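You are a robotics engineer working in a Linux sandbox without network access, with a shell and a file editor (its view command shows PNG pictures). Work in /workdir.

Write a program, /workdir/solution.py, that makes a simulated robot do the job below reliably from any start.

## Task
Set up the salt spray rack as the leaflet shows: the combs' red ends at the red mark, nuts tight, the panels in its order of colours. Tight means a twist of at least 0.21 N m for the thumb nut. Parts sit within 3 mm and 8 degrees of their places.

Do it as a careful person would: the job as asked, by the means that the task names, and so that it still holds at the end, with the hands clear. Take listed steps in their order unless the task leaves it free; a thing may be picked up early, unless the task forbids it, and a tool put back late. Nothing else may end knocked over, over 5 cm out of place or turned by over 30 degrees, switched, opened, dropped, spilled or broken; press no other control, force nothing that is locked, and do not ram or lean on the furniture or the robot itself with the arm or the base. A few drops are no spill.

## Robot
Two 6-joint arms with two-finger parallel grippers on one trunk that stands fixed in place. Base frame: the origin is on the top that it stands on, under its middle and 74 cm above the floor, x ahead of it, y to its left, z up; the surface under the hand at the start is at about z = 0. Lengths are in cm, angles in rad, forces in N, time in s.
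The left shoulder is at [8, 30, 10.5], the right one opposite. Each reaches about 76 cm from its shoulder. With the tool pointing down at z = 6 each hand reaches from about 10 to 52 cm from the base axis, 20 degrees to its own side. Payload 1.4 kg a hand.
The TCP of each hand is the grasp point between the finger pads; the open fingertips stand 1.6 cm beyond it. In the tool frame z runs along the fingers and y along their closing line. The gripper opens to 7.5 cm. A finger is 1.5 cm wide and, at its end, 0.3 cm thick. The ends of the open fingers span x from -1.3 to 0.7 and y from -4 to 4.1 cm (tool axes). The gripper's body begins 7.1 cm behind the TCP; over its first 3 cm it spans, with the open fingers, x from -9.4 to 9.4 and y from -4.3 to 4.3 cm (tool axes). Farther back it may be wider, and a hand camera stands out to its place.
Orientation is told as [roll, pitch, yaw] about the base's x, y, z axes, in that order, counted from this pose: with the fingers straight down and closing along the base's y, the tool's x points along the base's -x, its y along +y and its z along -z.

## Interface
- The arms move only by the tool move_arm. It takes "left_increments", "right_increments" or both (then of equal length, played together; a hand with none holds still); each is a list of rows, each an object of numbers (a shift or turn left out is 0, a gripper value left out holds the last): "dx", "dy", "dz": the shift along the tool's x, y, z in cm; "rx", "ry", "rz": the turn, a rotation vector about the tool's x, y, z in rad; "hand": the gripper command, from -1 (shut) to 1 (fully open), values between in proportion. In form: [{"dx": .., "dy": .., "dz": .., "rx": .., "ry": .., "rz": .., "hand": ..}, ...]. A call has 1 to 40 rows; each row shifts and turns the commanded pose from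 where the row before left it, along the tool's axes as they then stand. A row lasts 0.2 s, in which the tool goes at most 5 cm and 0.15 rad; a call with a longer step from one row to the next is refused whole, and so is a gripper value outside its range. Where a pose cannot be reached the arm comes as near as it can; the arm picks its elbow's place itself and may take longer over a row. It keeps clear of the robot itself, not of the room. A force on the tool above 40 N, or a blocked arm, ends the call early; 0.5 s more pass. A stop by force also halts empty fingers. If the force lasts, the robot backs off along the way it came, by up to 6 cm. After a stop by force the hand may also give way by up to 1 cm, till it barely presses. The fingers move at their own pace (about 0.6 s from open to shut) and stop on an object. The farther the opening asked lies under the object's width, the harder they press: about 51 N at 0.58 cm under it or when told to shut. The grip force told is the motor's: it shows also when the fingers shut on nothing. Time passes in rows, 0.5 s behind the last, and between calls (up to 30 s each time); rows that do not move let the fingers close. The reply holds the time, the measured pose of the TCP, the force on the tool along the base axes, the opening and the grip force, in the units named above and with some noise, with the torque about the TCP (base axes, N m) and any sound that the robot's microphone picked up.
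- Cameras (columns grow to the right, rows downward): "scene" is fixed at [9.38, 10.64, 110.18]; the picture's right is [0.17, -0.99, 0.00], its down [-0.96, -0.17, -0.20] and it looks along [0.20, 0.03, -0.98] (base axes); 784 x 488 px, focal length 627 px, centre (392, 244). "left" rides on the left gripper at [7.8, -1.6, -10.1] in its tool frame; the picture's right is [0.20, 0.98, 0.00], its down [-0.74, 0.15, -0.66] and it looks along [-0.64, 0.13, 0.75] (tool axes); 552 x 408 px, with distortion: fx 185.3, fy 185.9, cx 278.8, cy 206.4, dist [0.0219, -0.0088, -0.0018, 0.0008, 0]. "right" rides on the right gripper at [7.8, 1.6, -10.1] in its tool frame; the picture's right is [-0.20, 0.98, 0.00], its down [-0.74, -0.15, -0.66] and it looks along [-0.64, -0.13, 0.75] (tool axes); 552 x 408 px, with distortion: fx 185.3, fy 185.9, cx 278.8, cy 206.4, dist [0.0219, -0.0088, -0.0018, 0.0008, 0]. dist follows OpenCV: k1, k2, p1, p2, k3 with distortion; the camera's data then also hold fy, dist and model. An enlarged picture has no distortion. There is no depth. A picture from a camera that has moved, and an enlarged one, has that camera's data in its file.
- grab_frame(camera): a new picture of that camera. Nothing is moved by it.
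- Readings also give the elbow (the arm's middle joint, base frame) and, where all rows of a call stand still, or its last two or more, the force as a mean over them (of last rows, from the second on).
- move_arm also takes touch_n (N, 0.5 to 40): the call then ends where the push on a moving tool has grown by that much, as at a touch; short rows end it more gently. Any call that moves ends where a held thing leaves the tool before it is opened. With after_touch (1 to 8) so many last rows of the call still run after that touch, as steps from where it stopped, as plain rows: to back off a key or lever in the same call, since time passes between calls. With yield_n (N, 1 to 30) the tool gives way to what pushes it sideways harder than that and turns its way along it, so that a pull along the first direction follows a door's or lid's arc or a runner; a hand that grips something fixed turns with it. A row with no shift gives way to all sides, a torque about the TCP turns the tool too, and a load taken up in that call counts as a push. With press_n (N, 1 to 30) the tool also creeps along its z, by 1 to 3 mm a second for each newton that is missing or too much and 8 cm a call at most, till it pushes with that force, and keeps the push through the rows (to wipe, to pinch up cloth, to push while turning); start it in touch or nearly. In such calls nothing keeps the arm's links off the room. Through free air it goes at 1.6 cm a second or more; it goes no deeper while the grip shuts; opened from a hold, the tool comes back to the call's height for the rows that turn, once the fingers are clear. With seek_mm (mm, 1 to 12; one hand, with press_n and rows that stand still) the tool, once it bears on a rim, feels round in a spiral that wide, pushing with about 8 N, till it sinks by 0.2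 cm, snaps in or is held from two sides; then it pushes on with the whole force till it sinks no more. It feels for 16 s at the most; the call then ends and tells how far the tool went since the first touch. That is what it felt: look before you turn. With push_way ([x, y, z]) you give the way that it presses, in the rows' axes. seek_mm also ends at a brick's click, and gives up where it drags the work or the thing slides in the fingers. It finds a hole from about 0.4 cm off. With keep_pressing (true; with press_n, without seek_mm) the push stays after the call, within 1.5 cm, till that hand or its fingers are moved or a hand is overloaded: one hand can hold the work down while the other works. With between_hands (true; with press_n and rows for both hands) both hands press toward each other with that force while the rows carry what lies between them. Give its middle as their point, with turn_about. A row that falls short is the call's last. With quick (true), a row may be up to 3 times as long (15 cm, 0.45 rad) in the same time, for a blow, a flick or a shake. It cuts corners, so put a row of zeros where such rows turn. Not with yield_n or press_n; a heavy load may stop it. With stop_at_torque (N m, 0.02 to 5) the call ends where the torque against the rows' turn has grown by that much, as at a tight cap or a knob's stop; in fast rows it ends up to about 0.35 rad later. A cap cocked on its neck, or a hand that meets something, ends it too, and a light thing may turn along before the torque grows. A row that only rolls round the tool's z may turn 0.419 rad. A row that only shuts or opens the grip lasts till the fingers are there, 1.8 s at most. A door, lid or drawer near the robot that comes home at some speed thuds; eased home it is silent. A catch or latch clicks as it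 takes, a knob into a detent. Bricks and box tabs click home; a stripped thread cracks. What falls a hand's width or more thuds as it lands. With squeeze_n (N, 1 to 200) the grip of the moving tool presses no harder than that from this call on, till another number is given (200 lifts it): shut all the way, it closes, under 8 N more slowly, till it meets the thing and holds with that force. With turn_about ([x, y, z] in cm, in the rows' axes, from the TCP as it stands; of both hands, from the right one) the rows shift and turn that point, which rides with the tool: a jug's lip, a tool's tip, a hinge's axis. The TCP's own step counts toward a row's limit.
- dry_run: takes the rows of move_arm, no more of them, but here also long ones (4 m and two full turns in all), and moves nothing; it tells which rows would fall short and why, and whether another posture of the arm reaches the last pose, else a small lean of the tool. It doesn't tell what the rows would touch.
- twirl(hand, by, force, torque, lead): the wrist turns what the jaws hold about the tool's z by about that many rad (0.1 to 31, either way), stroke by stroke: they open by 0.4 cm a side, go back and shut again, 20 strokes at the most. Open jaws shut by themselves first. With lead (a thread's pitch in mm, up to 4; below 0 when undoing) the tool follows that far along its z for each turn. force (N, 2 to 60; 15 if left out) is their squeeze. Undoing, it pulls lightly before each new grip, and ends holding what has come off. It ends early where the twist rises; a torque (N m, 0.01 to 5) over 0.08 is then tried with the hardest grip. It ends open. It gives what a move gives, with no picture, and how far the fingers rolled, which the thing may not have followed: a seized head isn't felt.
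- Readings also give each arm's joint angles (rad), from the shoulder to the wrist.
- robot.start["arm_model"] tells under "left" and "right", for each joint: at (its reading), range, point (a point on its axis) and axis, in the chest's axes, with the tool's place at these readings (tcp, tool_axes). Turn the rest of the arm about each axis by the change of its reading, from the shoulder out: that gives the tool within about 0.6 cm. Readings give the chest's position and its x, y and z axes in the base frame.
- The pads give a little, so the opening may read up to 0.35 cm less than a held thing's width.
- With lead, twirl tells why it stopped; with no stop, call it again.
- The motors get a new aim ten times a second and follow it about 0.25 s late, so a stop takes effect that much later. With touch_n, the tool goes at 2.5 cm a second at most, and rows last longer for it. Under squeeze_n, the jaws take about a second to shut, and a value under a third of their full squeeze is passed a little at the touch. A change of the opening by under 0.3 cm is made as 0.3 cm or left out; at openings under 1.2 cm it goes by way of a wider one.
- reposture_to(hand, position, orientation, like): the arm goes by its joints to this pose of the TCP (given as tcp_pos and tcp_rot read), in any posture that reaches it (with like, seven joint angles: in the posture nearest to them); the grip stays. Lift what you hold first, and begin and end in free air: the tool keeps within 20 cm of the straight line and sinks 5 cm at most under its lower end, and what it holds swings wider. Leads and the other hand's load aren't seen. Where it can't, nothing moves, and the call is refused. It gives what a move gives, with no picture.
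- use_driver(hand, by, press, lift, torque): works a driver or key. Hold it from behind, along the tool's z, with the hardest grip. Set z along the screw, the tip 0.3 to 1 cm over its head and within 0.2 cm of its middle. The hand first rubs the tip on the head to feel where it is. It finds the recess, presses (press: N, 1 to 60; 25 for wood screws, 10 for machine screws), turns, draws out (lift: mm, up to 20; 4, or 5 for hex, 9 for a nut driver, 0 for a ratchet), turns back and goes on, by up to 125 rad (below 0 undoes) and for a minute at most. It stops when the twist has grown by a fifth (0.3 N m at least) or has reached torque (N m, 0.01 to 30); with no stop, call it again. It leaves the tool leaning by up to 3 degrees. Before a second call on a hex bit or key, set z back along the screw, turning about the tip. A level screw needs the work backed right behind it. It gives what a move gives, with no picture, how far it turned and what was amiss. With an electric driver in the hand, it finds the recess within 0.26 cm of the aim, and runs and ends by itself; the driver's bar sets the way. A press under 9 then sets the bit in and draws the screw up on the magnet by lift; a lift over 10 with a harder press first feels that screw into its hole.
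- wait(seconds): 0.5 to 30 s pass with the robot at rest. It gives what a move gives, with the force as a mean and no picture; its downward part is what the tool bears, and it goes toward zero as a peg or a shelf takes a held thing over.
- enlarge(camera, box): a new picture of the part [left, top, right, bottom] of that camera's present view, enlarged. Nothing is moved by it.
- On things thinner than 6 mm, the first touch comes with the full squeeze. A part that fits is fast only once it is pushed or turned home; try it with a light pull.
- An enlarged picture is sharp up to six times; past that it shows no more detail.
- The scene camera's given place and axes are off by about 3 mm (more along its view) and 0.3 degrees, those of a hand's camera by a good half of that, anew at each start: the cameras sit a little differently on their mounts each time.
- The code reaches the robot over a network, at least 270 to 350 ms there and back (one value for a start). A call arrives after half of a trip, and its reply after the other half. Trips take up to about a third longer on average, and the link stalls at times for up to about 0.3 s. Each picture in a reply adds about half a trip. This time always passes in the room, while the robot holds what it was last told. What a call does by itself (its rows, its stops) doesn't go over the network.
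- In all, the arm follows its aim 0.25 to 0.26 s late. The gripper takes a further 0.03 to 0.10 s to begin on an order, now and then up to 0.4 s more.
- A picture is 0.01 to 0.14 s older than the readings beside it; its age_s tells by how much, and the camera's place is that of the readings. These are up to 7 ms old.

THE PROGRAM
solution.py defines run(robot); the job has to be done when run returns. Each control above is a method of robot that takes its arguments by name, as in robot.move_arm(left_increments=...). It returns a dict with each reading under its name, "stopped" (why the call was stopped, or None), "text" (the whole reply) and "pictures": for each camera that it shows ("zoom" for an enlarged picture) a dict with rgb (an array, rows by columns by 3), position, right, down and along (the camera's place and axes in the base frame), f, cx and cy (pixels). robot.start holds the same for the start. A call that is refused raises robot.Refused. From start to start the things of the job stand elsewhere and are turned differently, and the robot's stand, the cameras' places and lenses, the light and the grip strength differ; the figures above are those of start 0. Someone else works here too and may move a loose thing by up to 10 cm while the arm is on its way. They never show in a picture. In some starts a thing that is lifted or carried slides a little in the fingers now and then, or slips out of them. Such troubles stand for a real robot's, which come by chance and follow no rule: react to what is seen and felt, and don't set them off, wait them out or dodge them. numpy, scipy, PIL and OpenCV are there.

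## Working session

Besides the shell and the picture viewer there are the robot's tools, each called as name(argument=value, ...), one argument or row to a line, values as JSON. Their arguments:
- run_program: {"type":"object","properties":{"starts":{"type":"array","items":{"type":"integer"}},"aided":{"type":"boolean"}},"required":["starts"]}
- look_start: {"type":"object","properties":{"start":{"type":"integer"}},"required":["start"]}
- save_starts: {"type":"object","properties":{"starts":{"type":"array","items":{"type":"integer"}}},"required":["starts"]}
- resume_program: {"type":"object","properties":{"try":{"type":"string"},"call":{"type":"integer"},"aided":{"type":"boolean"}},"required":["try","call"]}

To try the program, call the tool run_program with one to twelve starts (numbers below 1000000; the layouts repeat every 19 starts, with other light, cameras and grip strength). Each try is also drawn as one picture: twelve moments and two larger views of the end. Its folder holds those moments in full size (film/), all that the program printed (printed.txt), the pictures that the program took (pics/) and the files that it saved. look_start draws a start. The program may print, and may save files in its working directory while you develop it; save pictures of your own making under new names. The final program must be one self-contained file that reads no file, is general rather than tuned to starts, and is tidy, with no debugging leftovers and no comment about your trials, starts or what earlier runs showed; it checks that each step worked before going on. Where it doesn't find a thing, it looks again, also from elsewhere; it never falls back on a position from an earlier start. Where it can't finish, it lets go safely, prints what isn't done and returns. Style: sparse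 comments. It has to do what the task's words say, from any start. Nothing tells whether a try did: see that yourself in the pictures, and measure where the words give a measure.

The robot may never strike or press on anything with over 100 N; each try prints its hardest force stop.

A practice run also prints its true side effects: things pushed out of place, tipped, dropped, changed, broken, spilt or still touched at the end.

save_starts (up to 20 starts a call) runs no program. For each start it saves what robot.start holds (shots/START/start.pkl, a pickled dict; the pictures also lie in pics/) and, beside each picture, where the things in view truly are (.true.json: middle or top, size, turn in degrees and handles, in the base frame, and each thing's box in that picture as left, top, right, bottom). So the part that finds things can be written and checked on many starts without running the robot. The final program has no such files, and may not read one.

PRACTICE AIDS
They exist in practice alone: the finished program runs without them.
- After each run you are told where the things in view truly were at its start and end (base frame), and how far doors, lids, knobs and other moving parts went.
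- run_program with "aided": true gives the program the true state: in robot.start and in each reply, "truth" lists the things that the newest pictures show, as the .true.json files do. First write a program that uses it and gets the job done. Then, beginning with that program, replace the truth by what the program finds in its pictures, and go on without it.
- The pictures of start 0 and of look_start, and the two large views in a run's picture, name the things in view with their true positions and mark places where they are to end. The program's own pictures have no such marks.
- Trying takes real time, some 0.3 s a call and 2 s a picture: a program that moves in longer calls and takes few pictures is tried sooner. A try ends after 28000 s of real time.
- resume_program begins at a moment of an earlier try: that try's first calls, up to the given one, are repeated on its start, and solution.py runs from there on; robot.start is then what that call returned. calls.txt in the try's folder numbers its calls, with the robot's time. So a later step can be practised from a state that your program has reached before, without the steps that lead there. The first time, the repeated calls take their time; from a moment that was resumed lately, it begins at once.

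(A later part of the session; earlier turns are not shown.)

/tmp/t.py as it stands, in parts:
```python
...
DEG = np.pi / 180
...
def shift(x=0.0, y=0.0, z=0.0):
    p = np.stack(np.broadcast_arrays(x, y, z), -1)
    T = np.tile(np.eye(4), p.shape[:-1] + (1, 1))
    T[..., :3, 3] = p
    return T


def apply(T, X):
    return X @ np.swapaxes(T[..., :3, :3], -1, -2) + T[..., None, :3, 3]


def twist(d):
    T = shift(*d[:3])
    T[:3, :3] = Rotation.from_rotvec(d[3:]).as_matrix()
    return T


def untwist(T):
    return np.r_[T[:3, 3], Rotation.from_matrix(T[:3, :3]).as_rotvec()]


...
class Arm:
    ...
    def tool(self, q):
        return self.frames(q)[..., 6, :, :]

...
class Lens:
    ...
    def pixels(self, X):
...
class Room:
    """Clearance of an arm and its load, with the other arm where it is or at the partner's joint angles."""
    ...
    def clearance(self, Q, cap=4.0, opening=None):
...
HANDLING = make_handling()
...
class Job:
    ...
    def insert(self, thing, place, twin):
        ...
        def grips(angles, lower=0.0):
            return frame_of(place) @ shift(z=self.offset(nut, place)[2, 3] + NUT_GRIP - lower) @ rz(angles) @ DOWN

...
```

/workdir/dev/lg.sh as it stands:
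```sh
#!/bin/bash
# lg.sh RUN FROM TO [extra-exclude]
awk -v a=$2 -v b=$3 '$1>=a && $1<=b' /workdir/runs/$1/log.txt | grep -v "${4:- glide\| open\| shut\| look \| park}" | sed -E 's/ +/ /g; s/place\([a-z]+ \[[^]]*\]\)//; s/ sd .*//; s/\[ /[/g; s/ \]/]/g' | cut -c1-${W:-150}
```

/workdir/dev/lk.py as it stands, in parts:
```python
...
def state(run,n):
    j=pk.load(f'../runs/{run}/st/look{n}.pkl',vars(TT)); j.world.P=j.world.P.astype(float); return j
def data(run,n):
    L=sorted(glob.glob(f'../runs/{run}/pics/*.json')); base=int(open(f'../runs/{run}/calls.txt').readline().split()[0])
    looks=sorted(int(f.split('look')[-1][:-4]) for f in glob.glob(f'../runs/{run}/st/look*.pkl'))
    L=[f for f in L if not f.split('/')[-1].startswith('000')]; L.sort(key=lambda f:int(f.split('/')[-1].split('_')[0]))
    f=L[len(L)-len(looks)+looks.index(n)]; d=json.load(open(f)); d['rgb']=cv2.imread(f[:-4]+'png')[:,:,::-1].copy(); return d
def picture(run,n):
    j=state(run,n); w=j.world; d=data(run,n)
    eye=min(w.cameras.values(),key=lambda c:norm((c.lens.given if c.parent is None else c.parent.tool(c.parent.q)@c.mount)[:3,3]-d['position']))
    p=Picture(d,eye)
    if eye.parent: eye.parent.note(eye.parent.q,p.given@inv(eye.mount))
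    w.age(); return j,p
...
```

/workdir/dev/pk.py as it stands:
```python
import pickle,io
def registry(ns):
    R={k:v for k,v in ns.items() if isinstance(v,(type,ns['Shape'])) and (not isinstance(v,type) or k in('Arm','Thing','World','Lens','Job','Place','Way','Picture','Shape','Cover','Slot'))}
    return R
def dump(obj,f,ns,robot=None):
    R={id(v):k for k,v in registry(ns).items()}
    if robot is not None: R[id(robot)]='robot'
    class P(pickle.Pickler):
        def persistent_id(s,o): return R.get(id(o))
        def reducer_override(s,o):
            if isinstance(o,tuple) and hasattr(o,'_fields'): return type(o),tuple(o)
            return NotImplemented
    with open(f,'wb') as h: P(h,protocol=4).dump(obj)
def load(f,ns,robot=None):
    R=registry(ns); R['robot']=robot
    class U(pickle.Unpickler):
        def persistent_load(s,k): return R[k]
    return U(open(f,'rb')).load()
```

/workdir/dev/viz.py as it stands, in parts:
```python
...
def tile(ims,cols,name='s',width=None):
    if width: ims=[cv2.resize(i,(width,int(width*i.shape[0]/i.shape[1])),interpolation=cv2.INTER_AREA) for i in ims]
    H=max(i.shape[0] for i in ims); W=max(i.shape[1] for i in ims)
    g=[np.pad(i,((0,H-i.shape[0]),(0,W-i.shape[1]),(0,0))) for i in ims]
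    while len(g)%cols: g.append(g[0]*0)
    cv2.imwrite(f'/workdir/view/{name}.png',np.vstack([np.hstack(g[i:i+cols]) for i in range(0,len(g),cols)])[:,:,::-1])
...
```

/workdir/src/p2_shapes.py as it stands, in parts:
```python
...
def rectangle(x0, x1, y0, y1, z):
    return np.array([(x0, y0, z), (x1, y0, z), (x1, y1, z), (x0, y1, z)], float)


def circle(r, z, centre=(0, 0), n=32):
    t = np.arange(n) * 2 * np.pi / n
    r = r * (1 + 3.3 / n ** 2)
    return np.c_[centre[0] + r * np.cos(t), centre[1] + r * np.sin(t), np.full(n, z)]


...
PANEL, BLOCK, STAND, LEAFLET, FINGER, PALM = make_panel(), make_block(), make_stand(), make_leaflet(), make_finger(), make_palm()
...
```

View /workdir/view/s.png

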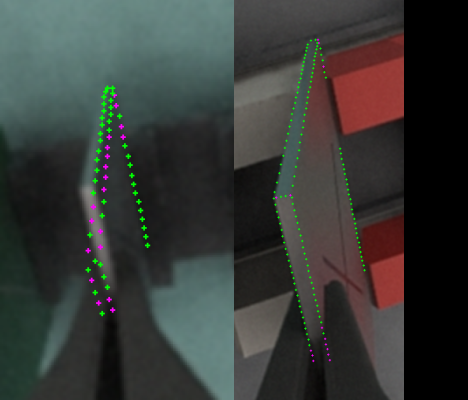

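```bash
cd /workdir/dev; export OMP_NUM_THREADS=1 OPENBLAS_NUM_THREADS=1; ls ../runs/034_start32/st | grep "look11[89]\|look120" | tr '\n' ' '; W=220 ./lg.sh 034_start32 1185 1201 zzz; python lk.py 034_start32 1190b 1193b 1200b 1204b
```

```text
look1180.pkl look1185.pkl look1189.pkl look1190.pkl look1193.pkl look120.pkl look1200.pkl look1203.pkl look1204.pkl look1207.pkl 1185 1629s look right zoom {base1:True comb7:True comb8:True nut10:True bar11:True gold panel19:True}
1185 1629s = watch True [-0.07 -0.11 0.] [-0.23 2.77 0.12]
1185 1629s plan green panel16 [10.05 way(0.2 left f21 t1 o2.2) [[0. 0. 0.]]]
1185 1629s plan black panel18 [10.03 way(0.1 left f95 t1 o2.2) [[0. 0. 0.]]]
1185 1629s plan blue panel15 [9.86 way(0.1 left f86 t0 o2.2) [[0. 0. 0.]]]
1185 1629s plan red panel14 [9.73 way(0.2 left f21 t1 o2.2) [[0. 0. 0.]]]
1185 1629s plan silver panel17 [4.37 way(3.1 right f239 t0 o2.2) [[0. 0. 0.]]]
1185 1629s deliver* [silver panel17] 
1185 1629s plan silver panel17 [4.45 way(3.1 right f239 t0 o2.2) [[0. 0. 0.]]]
1185 1629s pick* silver panel17 way(3.1 right f239 t0 o2.2)
1185 1629s park left
1185 1629s grasp silver panel17 way(3.1 right f239 t0 o2.2)
1186 1632s open 2.20 -> 2.24
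1188 1641s travel right [21.56 10.3 11.87] [76. 34. -28. -8. -4. 87.]
1189 1641s look right {base1:True block2:True red panel14:True blue panel15:True green panel16:True silver panel17:True black panel18:True}
1190 1641s look right zoom {silver panel17:True}
1192 1645s glide right [21.93 10.34 9.79] [76. 34. -22. -12. -4. 89.]
1193 1645s look right zoom {silver panel17:True}
1195 1648s glide right [22.16 10.2 8.04] [75. 34. -19. -16. -3. 89.]
1196 1650s settle 0.54
1197 1651s shut 200 -> 0.13
1199 1654s glide right [22.13 10.12 11.46] [75. 34. -26. -9. -3. 89.]
1199 1654s check_hold right
1200 1654s plan silver panel17 [0.96 way(0.0 right f239 t0 o0.0) [[0. 0. 0.]]]
1200 1654s insert* silver panel17  [0. 0. 0.]
1200 1654s bring right silver panel17  [0. 0. 0.]
1200 1654s park left
```

View /workdir/view/s.png

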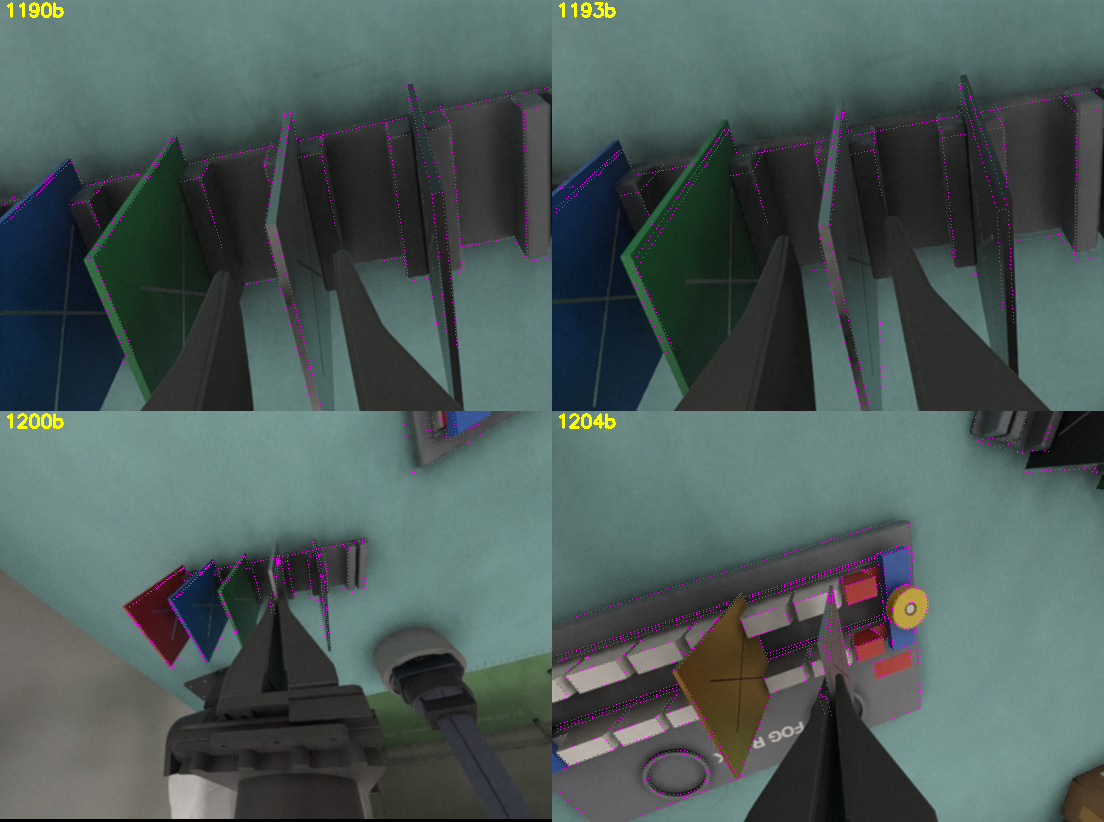

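```bash
cd /workdir/dev; export OMP_NUM_THREADS=1 OPENBLAS_NUM_THREADS=1; cat > /tmp/z.py <<'E'
import sys; sys.path.insert(0,'/workdir/dev')
from lk import *
ims=[]
for run,n,k in (('034_start32',1200,17),('034_start32',1203,17),('034_start32',1207,17),('034_start32',1222,17)):
    j,p=picture(run,n); w=j.world; t=w.things[k]; arm=t.parent
    im=cv2.resize(p.rgb,None,fx=1,fy=1); 
    V=rectangle(0,0,-3.5,3.5,0); V=np.array([(0,-3.5,0),(0,3.5,0),(0,3.5,10),(0,-3.5,10)],float)
    U0=p.pixels(apply(inv(arm.camera.local)@inv(HANDLING[PANEL].grips[arm.family]),V)); U1=p.pixels(apply(inv(arm.camera.local)@t.local,V))
    c=(U0[0]+U0[3])/2; h=np.abs(U0[0]-U0[3]).max()*1.3; s=500/(2*h)
    A=np.array([[s,0,150-s*c[0]],[0,s,200-s*c[1]]]); im=cv2.warpAffine(p.rgb,A+[[0,0,s/2-.5],[0,0,s/2-.5]],(280,500),flags=cv2.INTER_CUBIC)
    for U,col in ((U0,(255,255,0)),(U1,(255,0,255))):
        for u in U: cv2.circle(im,tuple((A@np.r_[u,1]).astype(int)),4,col,1)
    ims.append(im)
tile(ims,4)
E
python /tmp/z.py
```

```text
(no output)
```

View /workdir/view/s.png

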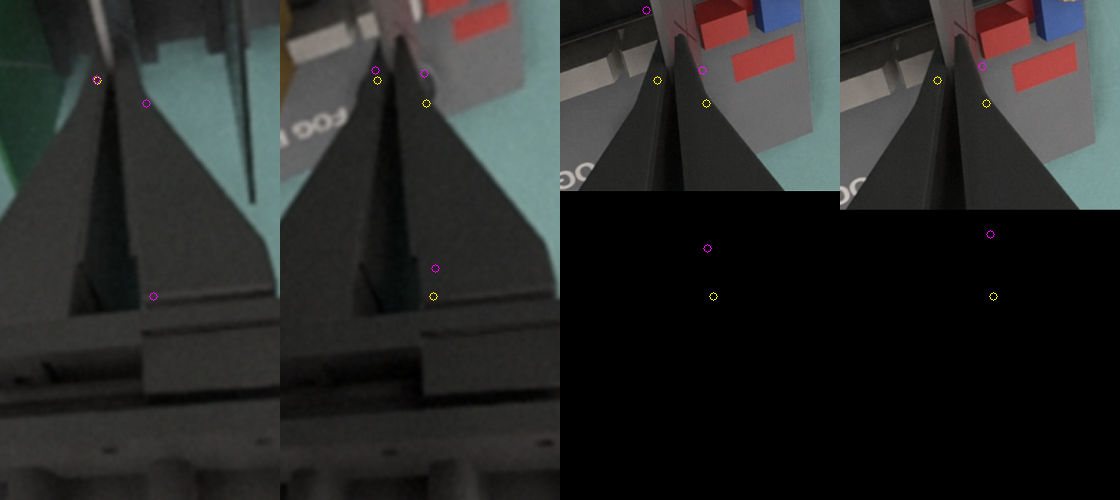

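```bash
cd /workdir/dev; export OMP_NUM_THREADS=1 OPENBLAS_NUM_THREADS=1; sed -i 's/c=(U0\[0\]+U0\[3\])\/2; h=np.abs(U0\[0\]-U0\[3\]).max()\*1.3/c=(U0[1]+U0[2])\/2; h=np.abs(U0[1]-U0[2]).max()*1.3/' /tmp/z.py; python /tmp/z.py
```

```text
(no output)
```

View /workdir/view/s.png

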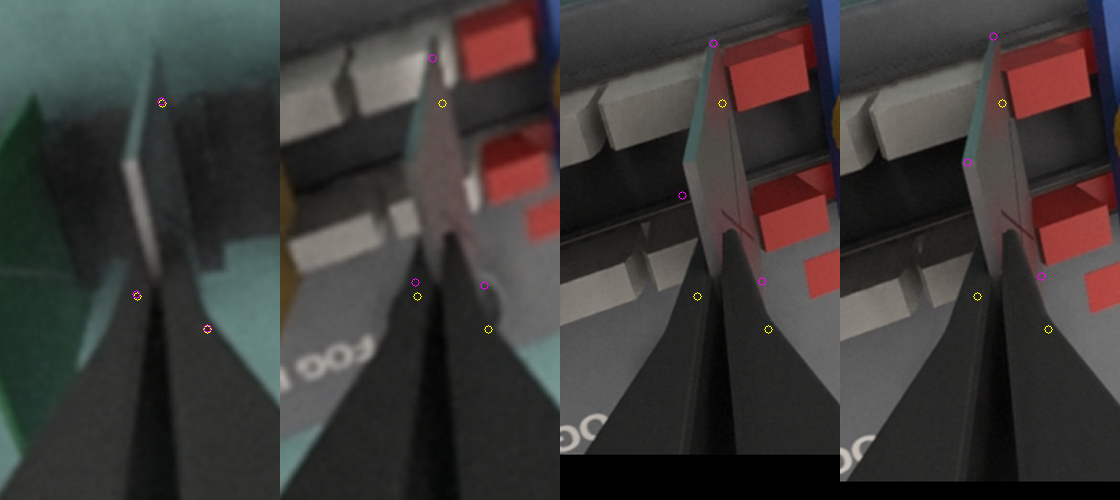

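```bash
cd /workdir/dev; export OMP_NUM_THREADS=1 OPENBLAS_NUM_THREADS=1; cat > slide.py <<'E'
from lk import *
for run in sys.argv[1:]:
    out=[]; cur=None
    for n in sorted(int(f.split('look')[-1][:-4]) for f in glob.glob(f'../runs/{run}/st/look*.pkl')):
        j=state(run,n)
        h=[a for a in j.arms if a.held and a.held.parent is a]
        if h:
            a=h[0]; t=a.held; d=untwist(HANDLING[t.shape].grips[a.family]@t.local); key=(j.world.things.index(t),a.family)
            if t.shape.round: d[5]=0
            if cur is None or cur[0]!=key: cur=[key,n,str(t),[]]; out.append(cur)
            G=HANDLING[t.shape].grips[a.family]; e=untwist(inv(G)@twist(d)@G@shift(z=0.8))-[0,0,0.8,0,0,0]
            cur[3].append((n,e))
        else: cur=None
    print(run,len(out),'picks')
    for key,n,name,L in out:
        e=L[min(len(L)-1,4)][1]; z=L[-1][1]
        if max(norm(e[:3]),norm(z[:3]))>0.55 or max(norm(e[3:]),norm(z[3:]))>6*DEG: print('  ',n,name,'f',key[1],'early',e[[0,2]].round(1),(e[3:]/DEG).round(),'late',z[[0,2]].round(1),(z[3:]/DEG).round())
E
python slide.py $(cd ../runs; ls -d 034*)
```

```text
034_start19 4 picks
034_start20 11 picks
   1333 black panel f 148 early [0.  0.1] [-0. -7.  0.] late [0.  0.1] [ 0. -7.  0.]
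034_start21 18 picks
   1035 black panel f 51 early [0.5 0.3] [-0. -3. -0.] late [0.4 0.4] [-0. -3. -0.]
   1429 cylinder f 36 early [0.  0.2] [ 0.  1. -0.] late [ 0. -0.] [-0.  6.  0.]
   1796 funnel f 43 early [ 0.  -0.3] [ 0. -8.  1.] late [ 0.  -0.3] [ 0. -8.  1.]
   1840 funnel f 39 early [-0.5  0.3] [ 2. -2.  1.] late [-0.5  0.3] [ 2. -2.  1.]
034_start22 3 picks
   119 comb f 79 early [0.3 0.5] [-0.  1. -0.] late [0.3 0.5] [-0.  1. -0.]
034_start23 18 picks
   1730 funnel f 45 early [-0.2  0. ] [-0. -9. -1.] late [-0.2  0.1] [ -0. -11.  -1.]
   1964 funnel f 45 early [-0.1  0.1] [ 0. -6.  0.] late [-0.1  0.1] [ 0. -7.  0.]
034_start25 15 picks
034_start27 7 picks
   829 comb f 46 early [-0.2  0.1] [-7. -1.  3.] late [-0.2  0.1] [-7. -1.  3.]
034_start28 16 picks
   1382 cylinder f 10 early [0.1 0.3] [-0.  1.  0.] late [0.2 0.2] [ 0. 16. -0.]
034_start29 9 picks
   1292 silver panel f 81 early [-0.1 -0.1] [-0. -1.  0.] late [ 0.3 -1.7] [  2. -19.   2.]
034_start31 11 picks
   1320 silver panel f 243 early [ 0.1 -0. ] [-0. -1.  0.] late [ 0.4 -0.6] [ -1. -12.  -0.]
034_start32 8 picks
   1200 silver panel f 239 early [1.5 1. ] [ 1. -1. -0.] late [-0.   1.1] [  2. -29.   0.]
034_start35 8 picks
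```

```bash
cd /workdir/dev; export OMP_NUM_THREADS=1 OPENBLAS_NUM_THREADS=1; ./lg.sh 034_start29 1292 1345 "glide\|open\|shut\|look \|park\|settle"| head -30; ./lg.sh 034_start31 1320 1375 "glide\|open\|shut\|look \|park\|settle" | head -24
```

```text
1292 1762s plan silver panel17 [1.19 way(0.0 left f81 t0 o0.0) [[0. 0. 0.]]]
1292 1762s insert* silver panel17  [0. 0. 0.]
1292 1762s bring left silver panel17  [0. 0. 0.]
1294 1768s travel left [27.76 -5.44 14.87] [-81. 30. -14. -10. 44. -102.]
1296 1768s = watch True [-0.29 -0.14 4.22] [-1.08 0.86 0.26]
1298 1773s enter left silver panel17  .
1299 1773s = watch True [0.03 -0.28 1.79] [-1.19 1.73 -0.03]
1307 1783s = watch True [-0.22 -0.04 2.79] [0.21 -0.4 0.17]
1309 1786s = watch True [-0.23 -0.04 2.82] [0.38 -0.36 0.19]
1311 1788s = watch True [-0.15 -0.02 2.85] [0.52 -0.39 0.07]
1314 1793s touch -0.81 [0.15 -0.08 1.73] [-0.12 1.18 -0.15] aim [0. 0. 0.]
1314 1793s push_home left silver panel17  .
1317 1797s line_up left silver panel17  .
1318 1797s = watch True [-0. -0.28 0.18] [0.15 0.38 -0.08]
1320 1800s = watch True [-0.02 0.13 0.21] [0.37 0.19 0.27]
1323 1803s = watch True [0.03 0.01 0.26] [0.42 0.24 0.05]
1325 1805s = watch True [0.02 0.03 0.27] [0.59 0.31 0.08]
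1328 1808s = watch True [0.02 0.04 0.34] [1.28 -0.88 -0.35]
1328 1808s draw_out left silver panel17  0.50
1330 1812s enter left silver panel17  .
1331 1812s = watch True [-0.18 0.16 2.64] [1.19 -0.62 0.19]
1338 1823s touch -0.70 [0.12 -0.11 1.85] [0.01 0.75 -0.34] aim [0. 0. 0.]
1338 1823s push_home left silver panel17  .
1341 1827s line_up left silver panel17  .
1342 1827s = watch True [-0.03 -0.29 0.33] [0.15 0.04 -0.21]
1345 1831s = watch True [-0.03 0.09 0.35] [0.1 -0.1 -0.11]
1320 1822s plan silver panel17 [0.92 way(0.0 left f243 t0 o0.0) [[0. 0. 0.]]]
1320 1822s insert* silver panel17  [0. 0. 0.]
1320 1822s bring left silver panel17  [0. 0. 0.]
1322 1830s travel left [22.27 36.44 15.56] [1. -20. 27. -14. 19. -5.]
1324 1830s = watch True [0.07 -0.28 6.43] [-0.64 -0.55 0.32]
1326 1834s enter left silver panel17  .
1327 1834s = watch True [0.05 0.02 3.12] [0.31 -0.15 -1.01]
1329 1837s = watch True [-0.1 0.1 2.98] [1.62 0.03 0.57]
1331 1840s touch -0.53 [0.08 -0.3 1.89] [-2.01 0.25 -0.8] aim [0. 0. 0.]
1331 1840s push_home left silver panel17  .
1334 1844s line_up left silver panel17  .
1335 1844s = watch True [0. -0.07 0.38] [0.03 -0. -0.07]
1341 1852s = watch True [0.01 0.03 0.28] [0.93 -1. 0.15]
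1343 1855s = watch True [0.03 -0.02 0.22] [0.82 -0.93 0.01]
1345 1858s = watch True [0. -0.02 0.3] [0.43 -0.34 0.04]
1345 1858s draw_out left silver panel17  0.50
1347 1861s enter left silver panel17  .
1348 1861s = watch True [0.09 -0.25 2.96] [-0.24 -0.82 0.16]
1353 1868s = watch True [-0.1 0.04 3.05] [0.54 -0.47 0.42]
1362 1881s touch -0.50 [0.1 -0.22 1.9] [-2.37 -0.41 -0.68] aim [0. 0. 0.]
1362 1881s push_home left silver panel17  .
1365 1885s line_up left silver panel17  .
1366 1885s = watch True [0.02 0.08 0.52] [0.27 0.17 -0.21]
1372 1894s = watch True [0.01 0.12 0.57] [0.42 -0.22 -0.1]
```

```bash
cd /workdir/dev; X="glide\|open\|shut\|look \|park\|settle"; echo 19; ./lg.sh 034_start19 120 147 "$X" | tail -8; echo 22; ./lg.sh 034_start22 205 278 "open\|shut\|look \|park\|settle\|recover" | tail -34; echo 25; ./lg.sh 034_start25 1205 1240 "open\|shut\|look \|park\|recover" | head -30
```

```text
19
 131 185s travel left [9.33 3.56 31.92] [-82. -56. 79. -144. -18. -77.]
 140 194s let_go right bar12
 143 198s check_hold left
 146 204s travel right [24.06 -30.03 24.67] [-1. -28. 8. -8. 0. 0.]
 146 204s plan bar12 None
 146 204s recover
 147 205s plan bar12 None
 147 205s recover
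22
 242 340s plan bar12 [4.74 way(1.5 right f25 t3 o3.1) [[0. 0. 0.]]]
 242 340s pick* bar12 way(1.5 right f25 t3 o3.1)
 242 340s grasp bar12 way(1.5 right f25 t3 o3.1)
 245 351s travel right [5.9 -16.4 9.16] [74. -32. 44. -12. -2. -98.]
 248 351s glide TROUBLE the right arm would fall short
 249 353s glide TROUBLE out of reach of the right arm
 249 353s grasp TROUBLE out of reach of the right arm
 249 353s pick TROUBLE out of reach of the right arm
 249 353s plan bar12 [5.31 way(2.8 right f261 t0 o4.0) [[0. 0. 0.]]]
 249 353s pick* bar12 way(2.8 right f261 t0 o4.0)
 249 353s grasp bar12 way(2.8 right f261 t0 o4.0)
 252 357s travel right [7.55 -17.02 9.23] [66. -33. 45. -12. -2. -90.]
 255 357s glide TROUBLE the right arm would fall short
 256 360s glide TROUBLE out of reach of the right arm
 256 360s grasp TROUBLE out of reach of the right arm
 256 360s pick TROUBLE out of reach of the right arm
 256 360s plan bar12 [5.07 way(1.9 left f28 t3 o4.0) [[0. 0. 0.]]]
 256 360s pick* bar12 way(1.9 left f28 t3 o4.0)
 258 365s travel right [24.32 -29.81 24.77] [1. -28. 7. -7. -0. -1.]
 258 365s grasp bar12 way(1.9 left f28 t3 o4.0)
 263 377s travel left [5.88 -16.5 8.84] [-97. 43. -38. -9. -2. -111.]
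 266 377s glide TROUBLE the left arm would fall short
 267 380s glide TROUBLE out of reach of the left arm
 267 380s grasp TROUBLE out of reach of the left arm
 267 380s pick TROUBLE out of reach of the left arm
 267 380s plan bar12 [5.46 way(3.1 right f205 t0 o3.1) [[0. 0. 0.]]]
 267 380s pick* bar12 way(3.1 right f205 t0 o3.1)
 271 392s travel left [23.82 29.99 23.33] [0. -29. 9. -8. 0. -0.]
 271 392s grasp bar12 way(3.1 right f205 t0 o3.1)
 274 401s travel right [8.29 -17.51 9.12] [98. -28. 42. -15. -2. 59.]
 277 401s glide TROUBLE the right arm would fall short
 278 403s glide TROUBLE out of reach of the right arm
 278 403s grasp TROUBLE out of reach of the right arm
 278 403s pick TROUBLE out of reach of the right arm
25
1207 1828s glide right [27.26 -26.08 8.27] [-38. -4. 59. -39. 58. -76.]
1211 1834s settle 1.88
1214 1839s glide right [27.43 -26.11 11.23] [-38. -10. 56. -32. 58. -75.]
1214 1839s check_hold right
1215 1839s plan cylinder6 [1.37 way(0.0 right f19 t0 o0.0) [[0. 0. 0.]]]
1215 1839s insert* cylinder6  [0. 0. 0.]
1215 1839s bring right cylinder6  [0. 0. 0.]
1217 1847s travel right [36.24 15.71 14.62] [38. 56. -47. -20. 60. -104.]
1219 1847s = watch True [0.04 0.02 4.87] [0.23 -0.22 0.]
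1221 1852s glide right [36.65 15.66 10.76] [38. 58. -41. -27. 60. -104.]
1221 1852s enter right cylinder6  .
1222 1852s = watch True [-0.07 0.16 1.09] [-0.37 -0.65 -0.]
1233 1866s settle 2.20
1235 1868s touch -0.04 [-0.33 0.06 0.44] [-1.6 0.93 0.] aim [0. 0. 0.]
1240 1872s settle TROUBLE the right arm would fall short
1240 1872s enter TROUBLE the right arm would fall short
1240 1872s draw_out right cylinder6  1.20
1240 1872s glide TROUBLE out of reach of the right arm
1240 1872s draw_out TROUBLE out of reach of the right arm
1240 1872s insert TROUBLE out of reach of the right arm
```

```bash
cd /workdir/runs; sed -n '1236,1246p' 034_start25/calls.txt | cut -c1-200; ../dev/lg.sh 034_start25 1240 1256 zzz | tail -n +7 | head -16; cd ../dev; export OMP_NUM_THREADS=1; cat > /tmp/z.py <<'E'
import sys; sys.path.insert(0,'/workdir/dev')
from lk import *
for run,f in (('034_start25','job1280'),('034_start22','job278'),('034_start27','job1296')):
    j=pk.load(f'../runs/{run}/st/{f}.pkl',vars(TT))
    for a in j.arms:
        print(run,a.name,(a.q/DEG).round(),(a.command/DEG).round(),a.synced)
        for q in a.barred: print('   ',(q/DEG).round(),a.tool(q)[:3,3].round(1),Room(j.world,a).clearance(q,8).round(1))
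E
python /tmp/z.py
```

```text
1236 1867.9 s dry_run
1237 1869.8 s move_arm
1238 1870.1 s dry_run
1239 1871.7 s move_arm
1240 1872.0 s dry_run
1241 1873.0 s move_arm
1242 1873.6 s dry_run
1243 1874.0 s dry_run
1244 1874.4 s dry_run
1245 1874.9 s dry_run
1246 1875.9 s move_arm
1240 1872s recover
1241 1873s plan cylinder6 [1.28 way(0.0 right f19 t0 o0.0) [[0. 0. 0.]]]
1241 1873s insert* cylinder6  [0. 0. 0.]
1241 1873s bring right cylinder6  [0. 0. 0.]
1241 1873s park left
1245 1873s travel TROUBLE the right arm does not get there
1245 1873s bring TROUBLE the right arm does not get there
1245 1873s insert TROUBLE the right arm does not get there
1245 1873s recover
1246 1876s plan cylinder6 [1.20 way(0.0 right f19 t0 o0.0) [[0. 0. 0.]]]
1246 1876s insert* cylinder6  [0. 0. 0.]
1246 1876s bring right cylinder6  [0. 0. 0.]
1246 1876s park left
1250 1876s travel TROUBLE the right arm does not get there
1250 1876s bring TROUBLE the right arm does not get there
1250 1876s insert TROUBLE the right arm does not get there
034_start25 left [ -1. -29.   8.  -8.   1.   1.] [ -0. -29.   9.  -7.   1.   1.] True
034_start25 right [ 38.  72. -71.  -2.  61. -92.] [ 38.  71. -68.  -3.  61. -91.] True
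    [ 36.  69. -71.  -3.  65. -86.] [37.6 14.2 16.8] [2.7]
    [ 34.  69. -73.  -6.  62. -92.] [40.2 13.7 16.3] [2.9]
    [ 36.  70. -69.  -4.  62. -90.] [38.  14.3 14.1] [2.5]
    [ 36.  74. -70.  -4.  65. -87.] [37.8 14.5 11.3] [0.3]
    [ 36.  75. -74.  -5.  62. -93.] [39.5 14.5 12.1] [1.1]
    [ 36.  68. -74.  -3.  65. -97.] [38.6 14.4 18.8] [2.9]
    [ 39.  69. -75.  -4.  58. -90.] [36.8 15.7 16.1] [2.5]
    [ 39.  68. -69.  -4.  58. -90.] [36.1 15.5 14.8] [2.3]
034_start22 left [  0. -29.   9.  -8.   0.  -0.] [  0. -29.   9.  -7.   1.   1.] True
    [ -98.   41.  -27.  -19.   -1. -111.] [  3.3 -18.5   6.1] [-8.7]
034_start22 right [ 98. -28.  42. -15.  -2.  59.] [ 99. -28.  45. -15.  -1.  59.] True
    [107. -21.  53. -31.  -2.  49.] [  5.9 -15.9   3.5] [0.3]
    [103. -22.  54. -31.  -2.  53.] [  7.  -16.3   3.2] [0.3]
    [111. -13.  53. -32. -10.  45.] [  6.9 -16.1   2.5] [0.]
    [ 95. -29.  52. -27.   7.  60.] [  6.6 -16.3   5.1] [1.9]
    [ 75. -32.  57. -24.  -2. -99.] [  5.6 -16.3   4. ] [1.]
    [ 67. -33.  54. -20.  -1. -91.] [  7.1 -17.1   5.4] [2.1]
    [ 99. -26.  53. -26.  -2.  57.] [  8.2 -17.3   4.8] [1.6]
034_start27 left [ -0. -29.   8.  -8.   0.   0.] [  0. -29.   9.  -8.   1.   1.] True
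034_start27 right [ 53.  -5.  34. -26.   2. -68.] [ 54.  -7.  35. -28.   0. -69.] True
    [-16. -14.  50. -35.   4.   0.] [ 19.8 -33.    2.7] [-1.6]
    [-16. -12.  48. -33.   3.  -0.] [ 20. -33.   3.] [-1.2]
```

```bash
cd /workdir; ls; wc -l src/*; ls dev; ls runs | tail -15
```

```text
dev
pics
runs
shots
solution.py
src
start0
view
worlds
    96 src/p0_geom.py
   236 src/p1_arm.py
   299 src/p2_shapes.py
   284 src/p3_vision.py
   337 src/p4_world.py
   149 src/p5_plan.py
   289 src/p6_grips.py
   650 src/p7_job.py
  2340 total
__pycache__
a1.py
a2.py
a3.py
a4.py
a5.py
a6.py
a7.py
a8.py
a9.py
b1.py
b2.py
build.sh
c1.py
cal.pkl
cfg.py
dims.py
dr1.py
dr2.py
dr3.py
e1.py
e10.py
e11.py
e12.py
e13.py
e14.py
e15.py
e16.py
e17.py
e18.py
e19.py
e2.py
e20.py
e21.py
e22.py
e23.py
e3.py
e4.py
e5.py
e6.py
e7.py
e8.py
e9.py
ed.py
fake.py
fin.py
fv.py
g1.py
g2.py
gn.py
gn2.py
gn3.py
gn4.py
harness.py
hist.py
k.py
kin0.py
lg.sh
lk.py
m1.py
m2.py
m3.py
m4.py
mkworlds.py
mos.py
ortho.py
pk.py
sheet.py
slide.py
t1.py
t10.py
t11.py
t12.py
t13.py
t14.py
t15.py
t16.py
t2.py
t3.py
t4.py
t5.py
t6.py
t7.py
t8.py
t9.py
top.py
v0.py
views.pkl
viz.py
why.py
031_start10
032_start4
033_start4
034_start19
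034_start20
034_start21
034_start22
034_start23
034_start25
034_start27
034_start28
034_start29
034_start31
034_start32
034_start35
```

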